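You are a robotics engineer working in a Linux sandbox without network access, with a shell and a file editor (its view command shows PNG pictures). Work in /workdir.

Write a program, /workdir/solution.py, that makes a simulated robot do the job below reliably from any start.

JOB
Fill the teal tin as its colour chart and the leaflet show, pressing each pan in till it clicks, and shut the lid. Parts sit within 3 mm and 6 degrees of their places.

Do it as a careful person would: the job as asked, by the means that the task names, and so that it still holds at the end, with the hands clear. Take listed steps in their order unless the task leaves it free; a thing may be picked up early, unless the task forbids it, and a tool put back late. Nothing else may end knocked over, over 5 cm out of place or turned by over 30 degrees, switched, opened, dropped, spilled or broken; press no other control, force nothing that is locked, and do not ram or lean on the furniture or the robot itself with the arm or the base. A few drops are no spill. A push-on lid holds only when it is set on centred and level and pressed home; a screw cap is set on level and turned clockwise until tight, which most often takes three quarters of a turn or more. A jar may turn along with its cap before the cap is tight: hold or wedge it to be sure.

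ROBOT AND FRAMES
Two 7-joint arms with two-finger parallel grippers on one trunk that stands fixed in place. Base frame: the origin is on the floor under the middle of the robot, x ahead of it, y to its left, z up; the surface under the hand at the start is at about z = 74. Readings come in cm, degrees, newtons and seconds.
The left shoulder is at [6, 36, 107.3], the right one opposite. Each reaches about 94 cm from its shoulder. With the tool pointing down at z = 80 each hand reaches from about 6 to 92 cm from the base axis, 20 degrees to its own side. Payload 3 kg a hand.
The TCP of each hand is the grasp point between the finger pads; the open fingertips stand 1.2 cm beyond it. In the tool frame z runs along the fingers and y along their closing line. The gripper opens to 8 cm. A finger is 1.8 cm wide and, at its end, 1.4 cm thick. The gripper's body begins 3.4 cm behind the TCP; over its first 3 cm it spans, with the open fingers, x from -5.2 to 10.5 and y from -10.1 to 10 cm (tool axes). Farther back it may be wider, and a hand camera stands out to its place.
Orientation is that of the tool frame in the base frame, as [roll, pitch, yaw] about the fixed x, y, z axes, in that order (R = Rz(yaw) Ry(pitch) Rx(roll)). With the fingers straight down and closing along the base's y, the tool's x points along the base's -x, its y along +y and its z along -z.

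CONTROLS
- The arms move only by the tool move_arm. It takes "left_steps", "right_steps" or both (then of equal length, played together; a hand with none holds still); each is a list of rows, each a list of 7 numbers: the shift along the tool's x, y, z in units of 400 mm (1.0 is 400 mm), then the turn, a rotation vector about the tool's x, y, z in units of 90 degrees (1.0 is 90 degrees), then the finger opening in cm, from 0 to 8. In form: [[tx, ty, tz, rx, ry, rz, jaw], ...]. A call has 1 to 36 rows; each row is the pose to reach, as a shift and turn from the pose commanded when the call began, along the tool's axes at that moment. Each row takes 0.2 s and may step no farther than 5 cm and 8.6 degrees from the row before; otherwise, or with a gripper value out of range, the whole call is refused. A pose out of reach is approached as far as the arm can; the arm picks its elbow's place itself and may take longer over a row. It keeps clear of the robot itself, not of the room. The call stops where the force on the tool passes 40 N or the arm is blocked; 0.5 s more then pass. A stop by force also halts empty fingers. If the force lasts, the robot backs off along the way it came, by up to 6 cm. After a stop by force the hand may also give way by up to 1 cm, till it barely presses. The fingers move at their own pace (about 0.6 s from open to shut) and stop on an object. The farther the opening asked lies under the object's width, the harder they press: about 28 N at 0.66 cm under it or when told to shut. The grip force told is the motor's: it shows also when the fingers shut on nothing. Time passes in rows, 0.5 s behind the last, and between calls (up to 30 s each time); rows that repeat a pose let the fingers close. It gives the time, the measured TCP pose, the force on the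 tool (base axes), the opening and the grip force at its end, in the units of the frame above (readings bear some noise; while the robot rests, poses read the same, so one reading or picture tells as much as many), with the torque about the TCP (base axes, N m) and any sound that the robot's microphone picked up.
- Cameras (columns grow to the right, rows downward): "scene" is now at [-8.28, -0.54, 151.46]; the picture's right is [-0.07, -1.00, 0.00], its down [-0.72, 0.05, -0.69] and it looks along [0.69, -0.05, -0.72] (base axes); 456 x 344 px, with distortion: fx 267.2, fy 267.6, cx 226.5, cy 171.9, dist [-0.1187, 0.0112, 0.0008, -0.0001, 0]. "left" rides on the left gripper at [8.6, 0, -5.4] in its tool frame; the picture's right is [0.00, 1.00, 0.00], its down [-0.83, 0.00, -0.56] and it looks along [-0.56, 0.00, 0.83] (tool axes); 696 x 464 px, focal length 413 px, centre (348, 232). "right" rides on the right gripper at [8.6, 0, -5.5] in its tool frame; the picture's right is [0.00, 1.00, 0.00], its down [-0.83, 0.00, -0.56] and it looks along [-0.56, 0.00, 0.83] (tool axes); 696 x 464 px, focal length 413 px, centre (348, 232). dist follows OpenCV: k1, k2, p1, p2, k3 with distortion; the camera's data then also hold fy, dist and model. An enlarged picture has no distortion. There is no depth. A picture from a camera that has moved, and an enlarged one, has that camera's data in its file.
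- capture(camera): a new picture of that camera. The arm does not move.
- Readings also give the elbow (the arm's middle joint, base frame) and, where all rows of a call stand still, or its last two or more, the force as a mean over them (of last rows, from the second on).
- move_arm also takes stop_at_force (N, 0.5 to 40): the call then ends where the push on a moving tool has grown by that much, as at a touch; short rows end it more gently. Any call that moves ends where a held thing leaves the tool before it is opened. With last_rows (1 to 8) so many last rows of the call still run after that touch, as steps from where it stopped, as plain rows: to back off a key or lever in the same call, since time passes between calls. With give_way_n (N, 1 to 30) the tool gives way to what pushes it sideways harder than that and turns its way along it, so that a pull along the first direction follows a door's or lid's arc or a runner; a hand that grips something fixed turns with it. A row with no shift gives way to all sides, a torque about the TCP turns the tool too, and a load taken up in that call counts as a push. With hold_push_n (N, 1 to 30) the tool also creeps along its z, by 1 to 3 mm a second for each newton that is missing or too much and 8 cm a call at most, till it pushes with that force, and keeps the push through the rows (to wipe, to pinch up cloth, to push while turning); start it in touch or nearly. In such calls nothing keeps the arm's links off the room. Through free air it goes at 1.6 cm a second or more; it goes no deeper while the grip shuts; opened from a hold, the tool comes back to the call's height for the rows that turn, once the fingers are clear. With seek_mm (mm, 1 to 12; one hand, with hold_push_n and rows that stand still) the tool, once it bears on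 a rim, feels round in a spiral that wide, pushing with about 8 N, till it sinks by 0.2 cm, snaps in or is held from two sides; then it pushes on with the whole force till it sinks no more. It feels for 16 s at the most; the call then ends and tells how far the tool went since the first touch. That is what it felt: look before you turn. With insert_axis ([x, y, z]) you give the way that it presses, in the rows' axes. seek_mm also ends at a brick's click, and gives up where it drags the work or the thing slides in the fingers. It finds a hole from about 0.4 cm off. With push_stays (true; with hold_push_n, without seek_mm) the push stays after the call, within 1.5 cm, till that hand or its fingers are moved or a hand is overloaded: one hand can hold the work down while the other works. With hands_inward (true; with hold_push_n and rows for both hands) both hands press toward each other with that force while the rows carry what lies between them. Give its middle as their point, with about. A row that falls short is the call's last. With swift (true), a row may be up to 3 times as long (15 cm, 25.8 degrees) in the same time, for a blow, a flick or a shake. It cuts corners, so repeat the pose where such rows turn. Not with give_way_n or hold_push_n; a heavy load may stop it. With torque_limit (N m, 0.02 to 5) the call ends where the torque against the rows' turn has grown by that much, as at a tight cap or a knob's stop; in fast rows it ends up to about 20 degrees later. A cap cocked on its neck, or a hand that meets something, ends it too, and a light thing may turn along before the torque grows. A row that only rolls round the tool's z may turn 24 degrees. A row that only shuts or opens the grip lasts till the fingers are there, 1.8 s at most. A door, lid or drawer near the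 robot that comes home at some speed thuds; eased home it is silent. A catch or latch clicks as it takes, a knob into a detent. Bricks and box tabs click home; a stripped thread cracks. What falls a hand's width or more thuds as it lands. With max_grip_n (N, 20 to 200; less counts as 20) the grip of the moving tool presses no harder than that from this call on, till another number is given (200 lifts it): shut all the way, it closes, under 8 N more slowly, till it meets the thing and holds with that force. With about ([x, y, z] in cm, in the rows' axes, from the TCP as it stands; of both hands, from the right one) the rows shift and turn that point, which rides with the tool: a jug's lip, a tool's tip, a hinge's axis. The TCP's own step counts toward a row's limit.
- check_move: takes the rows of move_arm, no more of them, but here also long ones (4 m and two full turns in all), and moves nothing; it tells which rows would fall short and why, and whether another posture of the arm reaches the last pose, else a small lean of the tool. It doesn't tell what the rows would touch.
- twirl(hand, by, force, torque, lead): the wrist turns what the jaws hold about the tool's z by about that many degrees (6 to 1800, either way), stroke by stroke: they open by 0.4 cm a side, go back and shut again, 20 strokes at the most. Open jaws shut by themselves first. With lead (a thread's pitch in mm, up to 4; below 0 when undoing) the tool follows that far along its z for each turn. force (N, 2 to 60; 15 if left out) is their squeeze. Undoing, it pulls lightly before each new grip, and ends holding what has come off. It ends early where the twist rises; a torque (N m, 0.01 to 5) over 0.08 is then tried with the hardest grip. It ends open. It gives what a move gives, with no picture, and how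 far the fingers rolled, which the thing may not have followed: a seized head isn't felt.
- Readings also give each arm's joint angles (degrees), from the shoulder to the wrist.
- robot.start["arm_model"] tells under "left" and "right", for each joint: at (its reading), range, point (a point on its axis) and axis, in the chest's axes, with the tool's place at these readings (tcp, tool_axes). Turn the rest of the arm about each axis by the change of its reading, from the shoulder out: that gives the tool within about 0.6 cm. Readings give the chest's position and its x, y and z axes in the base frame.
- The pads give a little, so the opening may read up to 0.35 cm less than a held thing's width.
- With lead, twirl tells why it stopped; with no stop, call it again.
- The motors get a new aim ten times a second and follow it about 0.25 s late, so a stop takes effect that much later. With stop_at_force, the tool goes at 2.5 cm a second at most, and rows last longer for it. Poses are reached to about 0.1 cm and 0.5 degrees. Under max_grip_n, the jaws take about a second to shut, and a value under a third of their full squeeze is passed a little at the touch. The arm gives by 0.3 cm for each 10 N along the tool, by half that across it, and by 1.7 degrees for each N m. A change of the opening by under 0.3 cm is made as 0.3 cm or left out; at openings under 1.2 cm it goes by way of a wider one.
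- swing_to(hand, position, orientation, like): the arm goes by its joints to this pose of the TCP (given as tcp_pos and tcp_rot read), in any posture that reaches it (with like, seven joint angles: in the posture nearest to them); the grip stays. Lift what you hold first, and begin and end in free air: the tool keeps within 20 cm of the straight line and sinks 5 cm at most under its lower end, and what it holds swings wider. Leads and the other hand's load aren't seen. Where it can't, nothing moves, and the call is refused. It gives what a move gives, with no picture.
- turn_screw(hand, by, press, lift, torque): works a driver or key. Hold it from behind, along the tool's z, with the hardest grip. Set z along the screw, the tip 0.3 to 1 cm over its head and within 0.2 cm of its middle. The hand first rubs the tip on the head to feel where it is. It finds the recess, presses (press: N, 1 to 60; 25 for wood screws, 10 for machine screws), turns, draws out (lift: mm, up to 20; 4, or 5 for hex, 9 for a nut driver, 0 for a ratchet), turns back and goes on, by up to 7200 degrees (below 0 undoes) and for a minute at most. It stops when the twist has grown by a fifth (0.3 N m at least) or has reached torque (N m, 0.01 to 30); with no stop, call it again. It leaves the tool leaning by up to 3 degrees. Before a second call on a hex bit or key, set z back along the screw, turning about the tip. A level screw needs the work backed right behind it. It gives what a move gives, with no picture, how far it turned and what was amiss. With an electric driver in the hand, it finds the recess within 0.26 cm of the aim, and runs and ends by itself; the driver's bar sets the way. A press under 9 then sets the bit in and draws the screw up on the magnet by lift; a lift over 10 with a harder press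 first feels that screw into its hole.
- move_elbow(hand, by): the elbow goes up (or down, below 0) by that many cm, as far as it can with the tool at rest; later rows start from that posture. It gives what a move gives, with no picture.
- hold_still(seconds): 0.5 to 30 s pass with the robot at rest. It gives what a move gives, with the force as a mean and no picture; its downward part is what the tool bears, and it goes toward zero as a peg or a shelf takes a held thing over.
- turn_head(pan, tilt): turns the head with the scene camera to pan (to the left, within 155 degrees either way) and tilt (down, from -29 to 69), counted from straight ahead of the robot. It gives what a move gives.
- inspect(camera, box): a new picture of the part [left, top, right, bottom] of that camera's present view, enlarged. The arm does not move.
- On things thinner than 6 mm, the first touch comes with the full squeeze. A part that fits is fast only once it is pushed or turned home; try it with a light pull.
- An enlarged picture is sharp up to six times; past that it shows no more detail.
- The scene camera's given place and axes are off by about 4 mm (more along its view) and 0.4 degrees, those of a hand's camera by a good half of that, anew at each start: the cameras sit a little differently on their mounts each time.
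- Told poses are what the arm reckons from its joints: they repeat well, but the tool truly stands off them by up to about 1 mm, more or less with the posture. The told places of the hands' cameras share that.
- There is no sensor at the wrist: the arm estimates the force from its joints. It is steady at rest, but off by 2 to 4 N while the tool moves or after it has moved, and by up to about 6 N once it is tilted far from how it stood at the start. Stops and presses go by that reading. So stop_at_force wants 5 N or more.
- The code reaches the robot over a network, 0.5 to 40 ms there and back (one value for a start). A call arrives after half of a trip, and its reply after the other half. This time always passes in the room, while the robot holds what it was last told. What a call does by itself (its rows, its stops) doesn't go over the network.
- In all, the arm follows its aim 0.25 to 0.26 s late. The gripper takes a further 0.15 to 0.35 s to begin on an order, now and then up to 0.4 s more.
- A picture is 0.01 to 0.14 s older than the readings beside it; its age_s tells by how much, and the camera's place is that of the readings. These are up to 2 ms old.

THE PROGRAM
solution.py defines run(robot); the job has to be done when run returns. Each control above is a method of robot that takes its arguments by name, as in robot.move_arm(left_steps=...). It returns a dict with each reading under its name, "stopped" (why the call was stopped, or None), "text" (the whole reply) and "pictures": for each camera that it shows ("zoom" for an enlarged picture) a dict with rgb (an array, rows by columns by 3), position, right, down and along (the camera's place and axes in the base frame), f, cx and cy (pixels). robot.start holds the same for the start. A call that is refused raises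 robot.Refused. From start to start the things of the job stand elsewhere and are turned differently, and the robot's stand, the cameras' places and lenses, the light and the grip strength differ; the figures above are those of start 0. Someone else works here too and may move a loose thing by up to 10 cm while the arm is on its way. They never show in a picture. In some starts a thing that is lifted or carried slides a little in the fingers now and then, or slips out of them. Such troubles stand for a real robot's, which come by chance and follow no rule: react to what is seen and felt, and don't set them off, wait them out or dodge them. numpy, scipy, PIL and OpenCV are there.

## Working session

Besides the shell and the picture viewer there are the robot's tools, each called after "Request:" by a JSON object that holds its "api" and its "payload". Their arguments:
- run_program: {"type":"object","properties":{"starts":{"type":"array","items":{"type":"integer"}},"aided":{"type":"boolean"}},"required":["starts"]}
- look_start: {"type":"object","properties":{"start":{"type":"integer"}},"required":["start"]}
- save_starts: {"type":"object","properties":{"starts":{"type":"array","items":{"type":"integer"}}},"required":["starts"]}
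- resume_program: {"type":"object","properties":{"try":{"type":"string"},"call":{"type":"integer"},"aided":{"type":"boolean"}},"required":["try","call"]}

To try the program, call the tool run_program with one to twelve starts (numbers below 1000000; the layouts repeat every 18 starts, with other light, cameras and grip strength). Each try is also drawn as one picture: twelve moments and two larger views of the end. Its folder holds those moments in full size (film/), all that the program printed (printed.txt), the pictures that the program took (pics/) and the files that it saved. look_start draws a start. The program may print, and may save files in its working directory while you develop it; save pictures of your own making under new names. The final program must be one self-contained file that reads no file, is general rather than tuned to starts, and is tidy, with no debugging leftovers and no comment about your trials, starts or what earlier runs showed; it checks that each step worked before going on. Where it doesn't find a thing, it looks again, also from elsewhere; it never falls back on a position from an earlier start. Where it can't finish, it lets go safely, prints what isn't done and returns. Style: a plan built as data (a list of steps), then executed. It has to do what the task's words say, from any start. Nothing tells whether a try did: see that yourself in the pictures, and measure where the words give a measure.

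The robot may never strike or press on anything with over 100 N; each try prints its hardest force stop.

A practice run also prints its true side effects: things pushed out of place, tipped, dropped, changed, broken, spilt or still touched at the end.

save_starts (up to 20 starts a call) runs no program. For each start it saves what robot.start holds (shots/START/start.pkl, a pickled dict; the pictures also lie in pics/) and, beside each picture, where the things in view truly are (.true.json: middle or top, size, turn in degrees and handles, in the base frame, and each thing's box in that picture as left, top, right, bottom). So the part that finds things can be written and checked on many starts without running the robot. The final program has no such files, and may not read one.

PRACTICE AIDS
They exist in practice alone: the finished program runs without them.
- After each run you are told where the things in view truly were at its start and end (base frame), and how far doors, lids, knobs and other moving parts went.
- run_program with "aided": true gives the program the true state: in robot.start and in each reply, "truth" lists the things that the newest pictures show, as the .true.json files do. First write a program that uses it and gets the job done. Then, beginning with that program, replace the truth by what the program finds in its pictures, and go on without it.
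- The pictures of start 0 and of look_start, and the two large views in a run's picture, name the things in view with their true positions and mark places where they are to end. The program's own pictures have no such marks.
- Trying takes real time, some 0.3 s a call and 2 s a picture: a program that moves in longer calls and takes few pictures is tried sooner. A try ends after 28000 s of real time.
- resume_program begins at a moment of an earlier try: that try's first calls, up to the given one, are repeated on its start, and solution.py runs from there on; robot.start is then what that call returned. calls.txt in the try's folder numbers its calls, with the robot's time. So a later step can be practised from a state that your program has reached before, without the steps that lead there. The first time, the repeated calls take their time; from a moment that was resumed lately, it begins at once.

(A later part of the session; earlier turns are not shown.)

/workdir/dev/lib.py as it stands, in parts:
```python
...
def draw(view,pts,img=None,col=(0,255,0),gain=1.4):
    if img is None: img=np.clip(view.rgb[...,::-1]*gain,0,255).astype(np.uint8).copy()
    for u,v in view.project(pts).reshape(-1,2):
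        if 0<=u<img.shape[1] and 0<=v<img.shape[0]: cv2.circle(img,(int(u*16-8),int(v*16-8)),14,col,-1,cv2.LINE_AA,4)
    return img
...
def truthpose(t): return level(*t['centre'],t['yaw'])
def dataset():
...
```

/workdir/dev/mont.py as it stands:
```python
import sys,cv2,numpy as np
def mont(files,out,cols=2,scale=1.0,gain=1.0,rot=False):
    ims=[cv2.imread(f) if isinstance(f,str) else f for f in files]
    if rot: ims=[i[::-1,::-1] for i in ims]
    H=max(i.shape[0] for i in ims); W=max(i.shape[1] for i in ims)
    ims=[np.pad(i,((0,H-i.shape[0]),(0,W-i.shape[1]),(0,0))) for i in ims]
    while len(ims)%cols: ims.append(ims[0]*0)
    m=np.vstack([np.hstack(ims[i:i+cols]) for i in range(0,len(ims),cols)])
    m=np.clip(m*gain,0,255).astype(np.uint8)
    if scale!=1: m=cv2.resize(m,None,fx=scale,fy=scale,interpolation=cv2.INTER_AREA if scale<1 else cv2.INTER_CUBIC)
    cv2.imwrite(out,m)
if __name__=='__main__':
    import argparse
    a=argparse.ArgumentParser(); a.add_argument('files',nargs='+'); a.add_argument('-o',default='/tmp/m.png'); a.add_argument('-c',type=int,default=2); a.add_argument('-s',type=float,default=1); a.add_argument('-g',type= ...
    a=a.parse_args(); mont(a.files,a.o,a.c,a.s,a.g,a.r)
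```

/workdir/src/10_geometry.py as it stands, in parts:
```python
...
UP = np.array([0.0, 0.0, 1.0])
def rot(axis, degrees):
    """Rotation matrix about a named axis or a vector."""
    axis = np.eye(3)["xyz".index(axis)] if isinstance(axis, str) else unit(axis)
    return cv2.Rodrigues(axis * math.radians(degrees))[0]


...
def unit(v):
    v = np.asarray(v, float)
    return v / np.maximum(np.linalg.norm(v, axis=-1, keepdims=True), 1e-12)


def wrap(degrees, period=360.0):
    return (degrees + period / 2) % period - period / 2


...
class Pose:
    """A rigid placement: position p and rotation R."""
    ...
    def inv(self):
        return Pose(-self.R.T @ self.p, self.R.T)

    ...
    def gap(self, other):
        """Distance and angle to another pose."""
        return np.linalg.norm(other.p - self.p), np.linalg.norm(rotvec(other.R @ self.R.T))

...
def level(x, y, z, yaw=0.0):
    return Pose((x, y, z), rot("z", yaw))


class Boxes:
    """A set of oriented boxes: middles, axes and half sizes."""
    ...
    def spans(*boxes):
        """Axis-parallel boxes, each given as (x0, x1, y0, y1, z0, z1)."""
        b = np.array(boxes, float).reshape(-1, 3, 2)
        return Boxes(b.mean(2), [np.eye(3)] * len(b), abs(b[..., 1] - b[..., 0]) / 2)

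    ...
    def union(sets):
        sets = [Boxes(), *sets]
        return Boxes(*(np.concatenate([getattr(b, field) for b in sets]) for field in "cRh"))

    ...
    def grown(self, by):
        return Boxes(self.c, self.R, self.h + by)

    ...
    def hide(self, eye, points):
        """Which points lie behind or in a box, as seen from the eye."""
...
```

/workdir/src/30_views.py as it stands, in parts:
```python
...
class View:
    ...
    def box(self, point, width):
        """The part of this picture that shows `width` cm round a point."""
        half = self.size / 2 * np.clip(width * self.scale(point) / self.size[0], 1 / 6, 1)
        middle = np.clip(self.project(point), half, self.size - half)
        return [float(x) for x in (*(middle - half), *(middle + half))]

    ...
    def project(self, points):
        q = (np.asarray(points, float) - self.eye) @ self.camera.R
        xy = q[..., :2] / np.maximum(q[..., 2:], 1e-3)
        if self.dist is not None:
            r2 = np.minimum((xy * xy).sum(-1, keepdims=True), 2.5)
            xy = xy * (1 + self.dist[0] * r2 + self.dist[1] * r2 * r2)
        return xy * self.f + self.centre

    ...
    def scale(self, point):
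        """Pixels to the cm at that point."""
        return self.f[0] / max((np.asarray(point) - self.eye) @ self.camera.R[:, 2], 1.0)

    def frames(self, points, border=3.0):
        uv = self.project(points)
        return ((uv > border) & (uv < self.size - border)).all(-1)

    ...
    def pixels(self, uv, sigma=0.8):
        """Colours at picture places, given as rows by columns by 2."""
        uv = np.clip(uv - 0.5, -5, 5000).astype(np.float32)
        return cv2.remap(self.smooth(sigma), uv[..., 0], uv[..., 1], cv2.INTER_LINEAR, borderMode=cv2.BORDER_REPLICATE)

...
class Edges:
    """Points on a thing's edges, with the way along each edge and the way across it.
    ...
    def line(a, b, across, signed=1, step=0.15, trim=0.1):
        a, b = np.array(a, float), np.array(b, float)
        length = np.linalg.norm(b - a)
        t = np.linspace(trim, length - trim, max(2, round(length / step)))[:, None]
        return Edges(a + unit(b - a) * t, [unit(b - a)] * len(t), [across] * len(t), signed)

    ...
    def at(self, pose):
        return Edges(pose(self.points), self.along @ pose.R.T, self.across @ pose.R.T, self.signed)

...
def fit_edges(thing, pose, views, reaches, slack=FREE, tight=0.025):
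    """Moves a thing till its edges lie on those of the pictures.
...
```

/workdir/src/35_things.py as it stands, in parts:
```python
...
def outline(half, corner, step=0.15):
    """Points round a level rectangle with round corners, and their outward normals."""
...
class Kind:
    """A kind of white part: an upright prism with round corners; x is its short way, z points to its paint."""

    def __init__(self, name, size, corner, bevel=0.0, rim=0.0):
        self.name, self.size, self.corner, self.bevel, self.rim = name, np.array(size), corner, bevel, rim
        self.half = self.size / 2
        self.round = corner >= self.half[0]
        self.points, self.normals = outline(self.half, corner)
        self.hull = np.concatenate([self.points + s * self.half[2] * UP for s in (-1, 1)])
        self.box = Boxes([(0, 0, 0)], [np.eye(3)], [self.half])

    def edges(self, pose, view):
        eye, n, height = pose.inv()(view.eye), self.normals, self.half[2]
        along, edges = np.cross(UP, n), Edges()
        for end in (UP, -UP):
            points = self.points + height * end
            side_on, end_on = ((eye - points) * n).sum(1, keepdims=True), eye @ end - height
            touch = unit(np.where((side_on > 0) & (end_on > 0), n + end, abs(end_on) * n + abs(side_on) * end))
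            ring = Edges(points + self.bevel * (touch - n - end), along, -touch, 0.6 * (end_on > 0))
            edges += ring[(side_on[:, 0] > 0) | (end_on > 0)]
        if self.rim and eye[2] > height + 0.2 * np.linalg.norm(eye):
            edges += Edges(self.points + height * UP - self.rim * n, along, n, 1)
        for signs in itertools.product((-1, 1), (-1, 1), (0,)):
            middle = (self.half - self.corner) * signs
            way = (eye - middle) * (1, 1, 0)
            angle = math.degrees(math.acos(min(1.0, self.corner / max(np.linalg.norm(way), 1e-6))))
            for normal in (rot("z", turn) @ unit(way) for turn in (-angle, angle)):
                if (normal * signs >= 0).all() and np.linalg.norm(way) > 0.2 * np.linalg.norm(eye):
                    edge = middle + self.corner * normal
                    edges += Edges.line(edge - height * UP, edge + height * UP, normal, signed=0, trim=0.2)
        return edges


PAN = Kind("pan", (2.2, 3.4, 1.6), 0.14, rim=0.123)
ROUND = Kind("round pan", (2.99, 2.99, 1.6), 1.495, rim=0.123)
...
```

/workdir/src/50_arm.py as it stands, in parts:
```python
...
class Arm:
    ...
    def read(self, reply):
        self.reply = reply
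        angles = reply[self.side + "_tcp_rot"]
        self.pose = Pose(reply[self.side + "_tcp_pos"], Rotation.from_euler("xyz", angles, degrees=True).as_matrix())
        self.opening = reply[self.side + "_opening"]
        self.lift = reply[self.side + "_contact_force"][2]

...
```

```bash
cd /workdir; python3 - <<'E'
s=open('src/35_things.py').read()
s=s.replace("corner, bevel=0.0, rim=0.0):","corner, bevels, rim=0.0):").replace("self.corner, self.bevel, self.rim = name, np.array(size), corner, bevel, rim","self.corner, self.bevels, self.rim = name, np.array(size), corner, bevels, rim")
s=s.replace("for end in (UP, -UP):","for end, bevel in zip((UP, -UP), self.bevels):").replace("self.bevel * (touch","bevel * (touch")
s=s[:s.index('PAN = Kind')]+'''PAN = Kind("pan", (2.2, 3.4, 1.6), 0.13, (0.0, 0.04), rim=0.123)
ROUND = Kind("round pan", (2.99, 2.99, 1.6), 1.495, (0.0, 0.04), rim=0.123)
ERASER = Kind("eraser", (2.8, 3.4, 1.6), 0.2, (0.2, 0.2))
KINDS = (PAN, ROUND, ERASER)


class Part:
    """A part as last seen; `colour` is that of its paint, once the paint has been seen."""

    def __init__(self, kind, pose, colour=None, score=0.0):
        self.kind, self.pose, self.colour, self.score = kind, pose, colour, score

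    def boxes(self):
        return self.kind.box.at(self.pose)


def rectangle(x, y, half_x, half_y, z=0.0):
    return np.array([(x + a * half_x, y + b * half_y, z) for a, b in ((-1, -1), (1, -1), (1, 1), (-1, 1))])


class Well:
    """A place in the tin; `swatch` is where the chart in the lid shows its colour."""

    PLAY = 0.05
    SEAT = 0.3

    def __init__(self, name, kind, x, y, swatch=None):
        self.name, self.kind, self.swatch = name, kind, swatch
        self.seat = Pose((x, y, self.SEAT))
        self.colour, self.filled = None, False
        corners = rectangle(x, y, *(kind.half[:2] + self.PLAY))
        if kind.round:
            radius = (kind.half[0] + self.PLAY) / math.cos(math.radians(15))
            corners = np.array([(x, y, 0) + radius * rot("z", a)[:, 0] for a in range(15, 360, 30)])
        self.edges = Edges.ring(corners, bright_outside=True)


class Tin:
    """The tin. Its frame lies in the middle of the tray's top: x along the rows, y toward the hinge."""

    HALF = np.array([11.3, 7.0])
    TRAY = 0.8
    RIM = 0.42
    WALL = 0.14
    HINGE = np.array([0.0, 7.0, 0.4])
    LID_DEPTH = 1.25
    CHART_DEPTH = 1.1
    BRUSH_SEAT = 0.7
    CRADLES = Boxes.spans(*((x - 0.25, x + 0.25, -0.9, 0.9, 0, 0.8) for x in (-8.9, -3.2, 3.2, 8.9)))
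    round = False

    def __init__(self):
        self.pose, self.angle = None, 125.0
        self.brush_in = self.shut = False
        self.rows = [[Well(f"{row} row, pan {i + 1}", PAN, 2.7 * i - 9.2, y, swatch=(2.7 * i - 9.2, on_lid))
                      for i in range(6)] for row, y, on_lid in (("back", 3.5, -2.5), ("front", -3.5, 2.5))]
        self.extras = [Well("eraser", ERASER, 8.5, -3.5), Well("round pan", ROUND, 8.5, 3.5)]
        self.wells = self.rows[0] + self.rows[1] + self.extras
        x, y = self.HALF
        self.sides = [(-x, x, -y, self.WALL - y), (-x, x, y - self.WALL, y), (-x, self.WALL - x, -y, y),
                      (x - self.WALL, x, -y, y)]

    def edges(self, pose, view):
        eye, corners = pose.inv()(view.eye), rectangle(0, 0, *(self.HALF - self.WALL))
        edges = sum((well.edges for well in self.wells if not well.filled), Edges())
        for a, b in zip(corners, np.roll(corners, -1, 0)):
            inward = unit(np.cross(UP, b - a))
            height = UP * self.RIM * ((eye - a) @ inward < 0)
            edges += Edges.line(a + height, b + height, inward, step=0.25, trim=1.5)
        return edges[~(self.contents() + self.lid_boxes(Pose())).grown(0.08).hide(eye, edges.points)]

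    def lid(self, pose, angle=None):
        """The lid's frame: as the tin's when shut, but at the height of the hinge."""
        swung = rot("x", -(self.angle if angle is None else angle))
        return pose @ Pose(self.HINGE, swung) @ Pose(-self.HINGE * (1, 1, 0))

    def lid_boxes(self, pose, angle=None):
        x, y = self.HALF
        top = (-x, x, -y, y, self.CHART_DEPTH, self.LID_DEPTH)
        clasp = (-2.2, 2.2, -y - 0.35, -y, -0.4, 0.4)
        return Boxes.spans(top, clasp, *((*side, 0, self.LID_DEPTH) for side in self.sides)).at(self.lid(pose, angle))

    def contents(self):
        brush = Boxes.spans((-8.5, 8.5, -0.5, 0.5, 0.2, 1.2)) if self.brush_in else Boxes()
        return Boxes.union([self.CRADLES, brush, *(w.kind.box.at(w.seat) for w in self.wells if w.filled)])

    def base_boxes(self, pose):
        x, y = self.HALF
        tray = Boxes.spans((-x, x, -y, y, -self.TRAY, 0), *((*side, 0, self.RIM) for side in self.sides))
        return (tray + self.contents()).at(pose)

    def boxes(self, pose=None):
        return self.base_boxes(pose or self.pose) + self.lid_boxes(pose or self.pose)


BOARD_HALF = np.array([12.0, 10.0])
BOARD_HEIGHT = 0.6
LEAFLET_SIZE = (42.0, 29.7)
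LEAFLET_LEAN = rot("y", 30)


'''
open('src/35_things.py','w').write(s)
E
cat > src/40_finding.py <<'E'
# ---------------------------------------------------------------- finding things in pictures

def flatten(views, middle, radius, cell):
    """The pictures laid on a level plane, later ones on top; cells that none of them shows are NaN."""
    steps = np.arange(-round(radius / cell), round(radius / cell) + 1) * cell
    points = middle + np.stack(np.meshgrid(steps, steps, [0.0], indexing="ij"), -1)[:, :, 0]
    colours = np.full(points.shape, np.nan, np.float32)
    for view in views:
        seen = view.frames(points, 1.0)
        blur = 0.8 if cell * view.scale(middle) < 3 else 1.6
        colours[seen] = view.pixels(view.project(points), blur)[seen]
    return colours


def whiteness(colours, cell):
    white = np.log(colours.min(2) + 8)
    return np.nan_to_num(white - np.nanmedian(white))


def relief(colours, cell):
    white = whiteness(colours, cell)
    return np.clip((white - cv2.GaussianBlur(white, (0, 0), 1.0 / cell)) / 0.12, -1, 1) * ~np.isnan(colours[..., 0])


def woodiness(colours, cell):
    warmth = np.log((colours[..., 0] + 8) / (colours[..., 2] + 8))
    return np.nan_to_num(np.clip((warmth - np.nanpercentile(warmth, 30)) / 0.6, 0, 1), nan=0.5)


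def search(views, feature, high, low, middle, radius, yaws, cell, count):
    """The level poses round `middle` where the feature is highest at the points `high` and lowest at `low`."""
    probes = np.concatenate([high, low])
    weights = np.r_[np.full(len(high), 1 / len(high)), np.full(len(low), -1 / len(low))]
    pad, half = math.ceil(np.linalg.norm(probes[:, :2], axis=1).max() / cell), round(radius / cell)
    maps = {z: feature(flatten(views, middle + z * UP, (half + pad) * cell, cell), cell) for z in set(probes[:, 2])}
    size, peaks = 2 * half + 1, []
    for yaw in yaws:
        corners = np.rint(probes @ rot("z", yaw).T / cell).astype(int) + pad
        score = np.zeros((size, size), np.float32)
        for (i, j, _), z, weight in zip(corners, probes[:, 2], weights):
            score += np.float32(weight) * maps[z][i:i + size, j:j + size]
        for _ in range(min(count, 3)):
            i, j = np.unravel_index(score.argmax(), score.shape)
            peaks.append((float(score[i, j]), level(*(middle + np.array([i - half, j - half, 0]) * cell), yaw)))
            cv2.circle(score, (int(j), int(i)), 8, -9.0, -1)
    best = []
    for score, pose in sorted(peaks, key=lambda peak: -peak[0]):
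        if len(best) < count and all(pose.gap(p)[0] > 6 * cell or pose.gap(p)[1] > 20 for _, p in best):
            best.append((score, pose))
    return best


def round_rectangle(half, step):
    return outline(np.array(half), 0.0, step)[0]


def find_boards(views, middle):
    """The two wooden boards, as poses of their tops."""
    high = np.concatenate([round_rectangle(BOARD_HALF - inset, 3.0) for inset in (0.8, 3.5)])
    low = np.concatenate([round_rectangle(BOARD_HALF + outset, 3.0) for outset in (0.8, 2.5)])
    edges = Edges.ring(rectangle(0, 0, *BOARD_HALF), False, signed=0, step=0.5, trim=1.5)
    boards = []
    for score, pose in search(views, woodiness, high, low, middle, 65, range(-90, 90, 4), 0.6, 40):
        if score > 0.4 and len(boards) < 2 and all(pose.gap(other)[0] > 19 for other in boards):
            boards.append(fit_edges(edges, pose, views[-2:], (1.2, 0.6), (1, 1, 0.01, 0.01, 0.01, 4)).pose)
    return boards


def find_table(views, boards):
    """The outline of the table's top round the boards, as a convex polygon."""
    middle, radius, cell = np.mean([b.p for b in boards], 0) - BOARD_HEIGHT * UP, 70, 0.5
    colours = np.log(flatten(views, middle, radius, cell) + 8)
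    ring = np.concatenate([b(round_rectangle(BOARD_HALF + 2.5, 1.0)) for b in boards])
    ring = tuple(np.clip(np.rint((ring - middle + radius) / cell).astype(int)[:, :2], 0, len(colours) - 1).T)
    off = np.nan_to_num(colours - np.nanmedian(colours[ring], 0), nan=9.0)
    alike = (np.ptp(off, axis=2) < 0.16) & (abs(off.mean(2)) < 0.4)
    _, labels = cv2.connectedComponents(cv2.morphologyEx(alike.astype(np.uint8), cv2.MORPH_OPEN, np.ones((5, 5))))
    cells = np.argwhere(np.isin(labels, labels[ring]) & (labels > 0))
    corners = np.concatenate([b(rectangle(0, 0, *BOARD_HALF))[:, :2] for b in boards])
    return cv2.convexHull(np.concatenate([cells * cell - radius + middle[:2], corners]).astype(np.float32))


def find_leaflet(views, middle):
    """The pose of the leaflet's foot, its x pointing backward, or None."""
    half = LEAFLET_SIZE[0] / 2

    def border(by):
        foot = [(0, y, -by) for y in np.linspace(1 - half, half - 1, 12)]
        flanks = [(0, side * (half + by), h) for side in (-1, 1) for h in (2, 5, 8, 12, 16)]
        return np.array(foot + flanks) @ LEAFLET_LEAN.T

    (score, pose), = search(views, whiteness, border(-0.9), border(1.3), middle, 50, range(-45, 46, 3), 0.6, 1)
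    return pose if score > 0.15 else None


def find_tin(tin, views, middle, radius):
    """The best fit of the open tin round a point."""
    low = np.array([well.seat((0, y, -Well.SEAT)) * (1, 1, 0) for well in tin.wells for y in (-1, 0, 1)])
    low = np.concatenate([low, round_rectangle(Tin.HALF + 0.25, 2.0)])
    lanes = [(x, y, 0) for x in np.arange(-10.0, 10.1, 2.0) for y in (-6.0, -1.2, 1.2, 6.0)]
    walls = [(x, y, 0) for x in (*np.arange(-7.85, 3.0, 2.7), 6.2, 10.5) for y in (-4.5, -2.5, 2.5, 4.5)]
    guesses = search(views, relief, np.array(lanes + walls), low, middle, radius, range(0, 360, 3), 0.25, 5)
    slack = (1, 1, 0.5, 0.1, 0.1, 5)
    return max((fit_edges(tin, pose, views, (0.7, 0.3, 0.12), slack) for _, pose in guesses),
               key=lambda fit: fit.score * min(1.0, fit.seen / 300))


E
cat > /tmp/t5.py <<'E'
exec(open('/workdir/dev/lib.py').read())
D=dataset(); ims=[]
for s,o in D.items():
    t0=time.time(); sc=o['scene']
    B=find_boards(sc[:1],np.array([60,0,74.6])); t1=time.time()
    H=find_table(sc[:1],B); t2=time.time()
    mid=np.mean([b.p for b in B],0); L=find_leaflet(sc[:1],mid*(1,1,0)+(20,0,74.2)); t3=time.time()
    T=truthpose(o['truth']['teal tin']); r=[]
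    for a,b,k,vs in o['views']:
        if b==0:
            f=find_tin(Tin(),vs[:1],mid*(1,1,0)+(0,0,74.8),16); r.append(f"{(f.pose.p-T.p).round(2)} {wrap(f.pose.yaw-T.yaw):.1f} {f.score:.2f} {f.seen}")
    print(s,[(*b.p[:2].round(1).tolist(),round(b.yaw)) for b in B],'edge',round(float(H[:,0,0].min())),L and (L.p[:2].round(0).tolist(),round(L.yaw)),r,np.round(np.diff([t0,t1,t2,t3,time.time()]),1))
    v=sc[0]; im=None
    for b in B: im=draw(v,b(round_rectangle(BOARD_HALF,1.5)),im)
    im=draw(v,np.c_[H[:,0],np.full(len(H),74)],im,(0,0,255))
    if L: im=draw(v,L(np.array([(0,y,z) for y in np.linspace(-21,21,20) for z in (0,29.7)])@LEAFLET_LEAN.T),im,(255,0,255))
    ims.append(im[50:260,40:416])
mont(ims,'/tmp/m.png',5,1)
E
python3 /tmp/t5.py
```

```text
0 [(66.5, -30.3, 0), (66.1, 21.7, -3)] edge 45 ([44.0, -6.0], 0) ['[-0.09  0.09 -0.05] 0.1 1.00 1356', '[ 0.02  0.04 -0.09] 0.1 1.00 1356'] [0.2 0.  0.1 0.7]
1 [(54.3, -25.3, -5), (56.9, 25.4, -10)] edge 19 ([100.0, 2.0], 6) ['[-0.03  0.01 -0.05] 0.8 1.00 1356', '[-0.02 -0.08 -0.07] 0.8 0.97 1356'] [0.2 0.  0.1 0.7]
2 [(76.1, 8.8, 0), (75.1, -41.7, 6)] edge 54 ([52.0, 1.0], 0) ['[ 0.15 -0.15  0.06] -0.3 0.97 1356', '[ 0.16 -0.04  0.06] -0.4 0.99 1356'] [0.2 0.  0.1 0.7]
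3 [(58.8, -41.4, 1), (61.2, 8.3, 2)] edge 38 ([85.0, -21.0], 15) ['[-0.15 -0.06 -0.09] 0.0 0.98 1356', '[-0.13 -0.03 -0.04] 0.0 0.98 1356'] [0.2 0.  0.1 0.7]
4 [(61.3, -31.7, 2), (63.7, 21.0, -4)] edge 25 ([87.0, -14.0], 0) ['[ 0.08 -0.07  0.05] -0.1 1.00 1356', '[0.08 0.04 0.07] -0.2 0.99 1356'] [0.2 0.  0.1 0.6]
5 [(65.1, -35.5, 0), (65.7, 14.4, -1)] edge 16 ([43.0, 21.0], 0) ['[ 0.13 -0.02 -0.03] -0.4 1.00 1356', '[ 0.1   0.07 -0.04] -0.4 1.00 1356'] [0.2 0.  0.1 0.7]
6 [(70.7, -40.3, -2), (71.0, 10.2, 1)] edge 21 ([48.0, 17.0], 0) ['[-0.03  0.06 -0.04] 0.2 1.00 1356', '[-0.02  0.12 -0.03] 0.2 1.00 1356'] [0.2 0.  0.1 0.7]
7 [(56.0, -42.0, 0), (56.0, 8.9, -1)] edge 21 ([99.0, -11.0], 9) ['[-0.02 -0.04 -0.06] 0.1 1.00 1356', '[ 0.03 -0.06 -0.1 ] 0.1 1.00 1356'] [0.2 0.  0.1 0.7]
8 [(66.6, -31.9, 3), (66.7, 18.5, -1)] edge 46 ([44.0, 17.0], 0) ['[-0.02 -0.12 -0.07] -0.0 1.00 1356', '[ 0.05 -0.1  -0.1 ] -0.0 0.98 1356'] [0.2 0.  0.1 0.7]
9 [(59.5, -35.4, 2), (64.0, 15.9, -3)] edge 18 ([107.0, -3.0], 15) ['[ 0.09 -0.02 -0.02] 0.1 1.00 1356', '[ 0.06  0.05 -0.  ] 0.0 0.98 1356'] [0.2 0.  0.1 0.7]
10 [(66.0, -31.9, -2), (66.2, 18.5, -5)] edge 45 ([44.0, 17.0], 0) ['[-0.03  0.01 -0.02] -0.1 1.00 1356', '[-0.05  0.1  -0.03] -0.1 1.00 1356'] [0.2 0.  0.1 0.7]
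11 [(66.2, -40.6, -3), (66.3, 9.9, 4)] edge 21 ([111.0, -29.0], -6) ['[-0.08 -0.06 -0.07] -0.3 1.00 1356', '[-0.02  0.   -0.08] -0.3 1.00 1356'] [0.2 0.  0.1 0.7]
12 [(69.8, -40.0, 0), (71.0, 9.3, -1)] edge 20 ([48.0, 6.0], 0) ['[-0.11 -0.06 -0.07] -0.3 1.00 1356', '[ 0.07 -0.09 -0.08] -0.3 0.99 1356'] [0.2 0.  0.1 0.7]
13 [(70.3, -26.1, -3), (69.7, 23.8, 0)] edge 7 ([48.0, 1.0], 0) ['[0.09 0.02 0.01] 0.3 1.00 1356', '[ 0.02  0.06 -0.  ] 0.3 1.00 1356'] [0.2 0.  0.1 0.7]
14 [(56.4, -41.8, -4), (56.5, 9.0, -1)] edge 35 ([99.0, -16.0], -6) ['[0.02 0.05 0.  ] 0.2 1.00 1356', '[0.02 0.07 0.01] 0.2 1.00 1356'] [0.2 0.  0.1 0.7]
15 [(77.1, -39.8, -1), (75.7, 10.1, -1)] edge 6 ([53.0, 18.0], 0) ['[ 0.02  0.03 -0.04] 0.0 0.99 1356', '[-0.01  0.06 -0.  ] 0.1 0.99 1356'] [0.2 0.  0.1 0.7]
16 [(60.3, -34.7, -1), (61.0, 15.1, -1)] edge 22 ([88.0, 1.0], 0) ['[-0.06  0.02 -0.08] 0.4 1.00 1356', '[ 0.01 -0.09 -0.09] 0.5 1.00 1356'] [0.2 0.  0.1 0.7]
17 [(60.1, -30.4, -2), (60.6, 19.8, 7)] edge 22 ([104.0, 5.0], -18) ['[ 0.03 -0.14 -0.05] 0.0 1.00 1356', '[ 0.12 -0.04 -0.07] -0.1 0.98 1356'] [0.2 0.  0.1 0.7]
```

View /tmp/m.png

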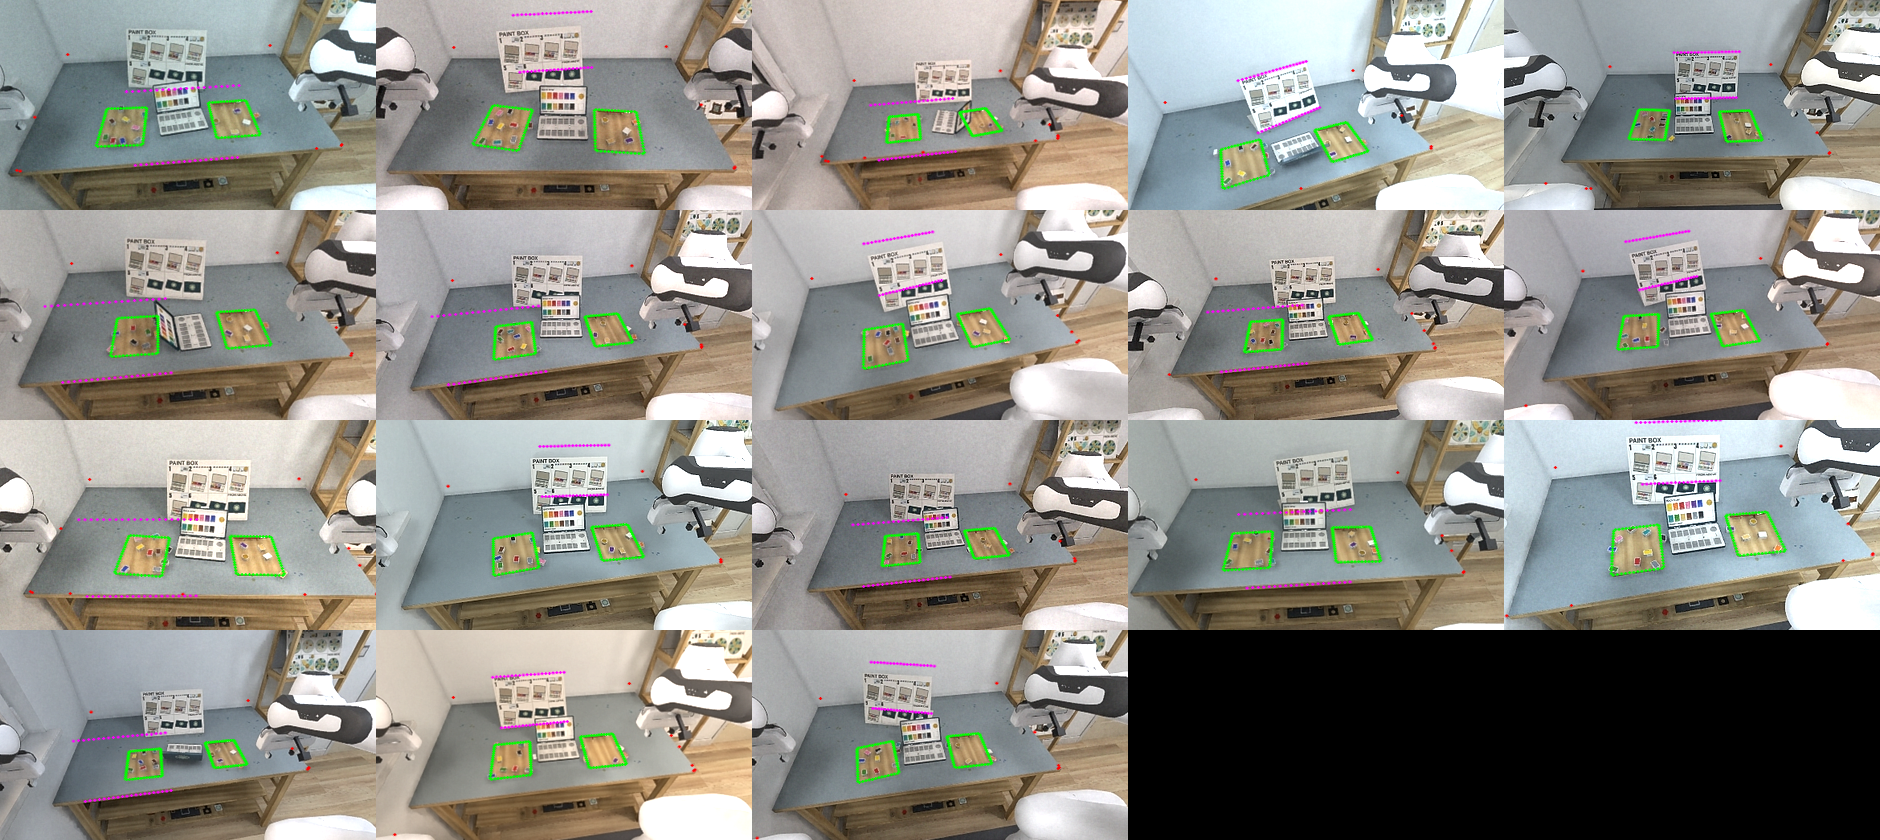

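```bash
cd /workdir; python3 - <<'E'
s=open('src/40_finding.py').read()
a=s.index('def find_table'); b=s.index('def find_leaflet')
s=s[:a]+'''def find_table_edge(views, boards):
    """A pose on the table's wooden front edge, its x pointing across the top."""
    middle = np.mean([b.p for b in boards], 0) - BOARD_HEIGHT * UP
    wood, top = (np.array([(x, y, 0) for x in xs for y in range(-40, 41, 4)]) for xs in ((-2, -0.9), (0.9, 2.5)))
    (score, pose), = search(views, woodiness, wood, top, middle - (30, 0, 0), 16, range(-30, 31, 2), 0.6, 1)
    return pose if score > 0.35 else Pose(middle - (BOARD_HALF[0] + 2, 0, 0))


'''+s[b:]
s=s.replace('''def relief(colours, cell):''','''def paperiness(colours, cell):
    return np.clip(whiteness(colours, cell) / 0.35, 0, 1)


def relief(colours, cell):''')
s=s.replace("search(views, whiteness, border(-0.9), border(1.3), middle, 50, range(-45, 46, 3), 0.6, 1)","search(views, paperiness, border(-1.0), border(1.3), middle, 30, range(-45, 46, 3), 0.6, 1)").replace("score > 0.15 else None","score > 0.25 else None")
open('src/40_finding.py','w').write(s)
E
cat > /tmp/t5.py <<'E'
exec(open('/workdir/dev/lib.py').read())
D=dataset(); ims=[]
_s=search
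def search(*a):
    r=_s(*a); SC.append(round(r[0][0],2)); return r
for s,o in D.items():
    sc=o['scene']; SC=[]
    B=find_boards(sc[:1],np.array([60,0,74.6]))
    H=find_table_edge(sc[:1],B)
    mid=np.mean([b.p for b in B],0); L=find_leaflet(sc[:1],mid*(1,1,0)+(25,0,74.2))
    print(s,'edge',H.p[0].round(1),round(H.yaw),L and ((L.p-mid)[:2].round(0).tolist(),round(L.yaw)),SC,end=' | ')
    v=sc[0]; im=None
    im=draw(v,H([(0,y,0) for y in range(-40,40,4)]),im,(0,0,255))
    if L: im=draw(v,L(np.array([(0,y,z) for y in np.linspace(-21,21,20) for z in (0,29.7)])@LEAFLET_LEAN.T),im,(255,0,255))
    ims.append(im[50:260,70:386])
mont(ims,'/tmp/m.png',6,1)
E
python3 /tmp/t5.py
```

```text
0 edge 44.7 0 ([26.0, 5.0], -9) [0.68, 0.92, 0.71] | 1 edge 34.6 0 ([25.0, 9.0], 0) [0.71, 0.94, 0.75] | 2 edge 53.4 0 ([26.0, -6.0], -3) [0.53, 0.82, 0.79] | 3 edge 37.8 0 ([24.0, -5.0], 15) [0.63, 0.92, 0.9] | 4 edge 39.7 0 ([25.0, -10.0], 3) [0.65, 0.9, 0.82] | 5 edge 43.8 0 ([27.0, 10.0], -6) [0.67, 0.92, 0.78] | 6 edge 48.6 0 ([44.0, 0.0], -9) [0.66, 0.89, 0.62] | 7 edge 34.4 0 ([26.0, 4.0], 3) [0.68, 0.89, 0.68] | 8 edge 44.4 0 ([26.0, -2.0], 3) [0.65, 0.9, 0.7] | 9 edge 40.2 0 ([27.0, 4.0], 12) [0.68, 0.87, 0.66] | 10 edge 44.5 0 ([43.0, -10.0], 0) [0.7, 0.95, 0.59] | 11 edge 44.7 0 ([28.0, -7.0], -6) [0.7, 0.93, 0.86] | 12 edge 48.8 0 ([44.0, 7.0], -6) [0.67, 0.9, 0.64] | 13 edge 49.0 0 ([31.0, -10.0], 3) [0.72, 0.94, 0.68] | 14 edge 34.8 0 ([26.0, 5.0], -3) [0.78, 0.95, 0.87] | 15 edge 54.8 0 ([26.0, 4.0], -3) [0.65, 0.81, 0.91] | 16 edge 39.1 0 ([28.0, 10.0], 3) [0.6, 0.89, 0.58] | 17 edge 38.7 0 ([29.0, 13.0], -12) [0.65, 0.91, 0.74] | 
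```

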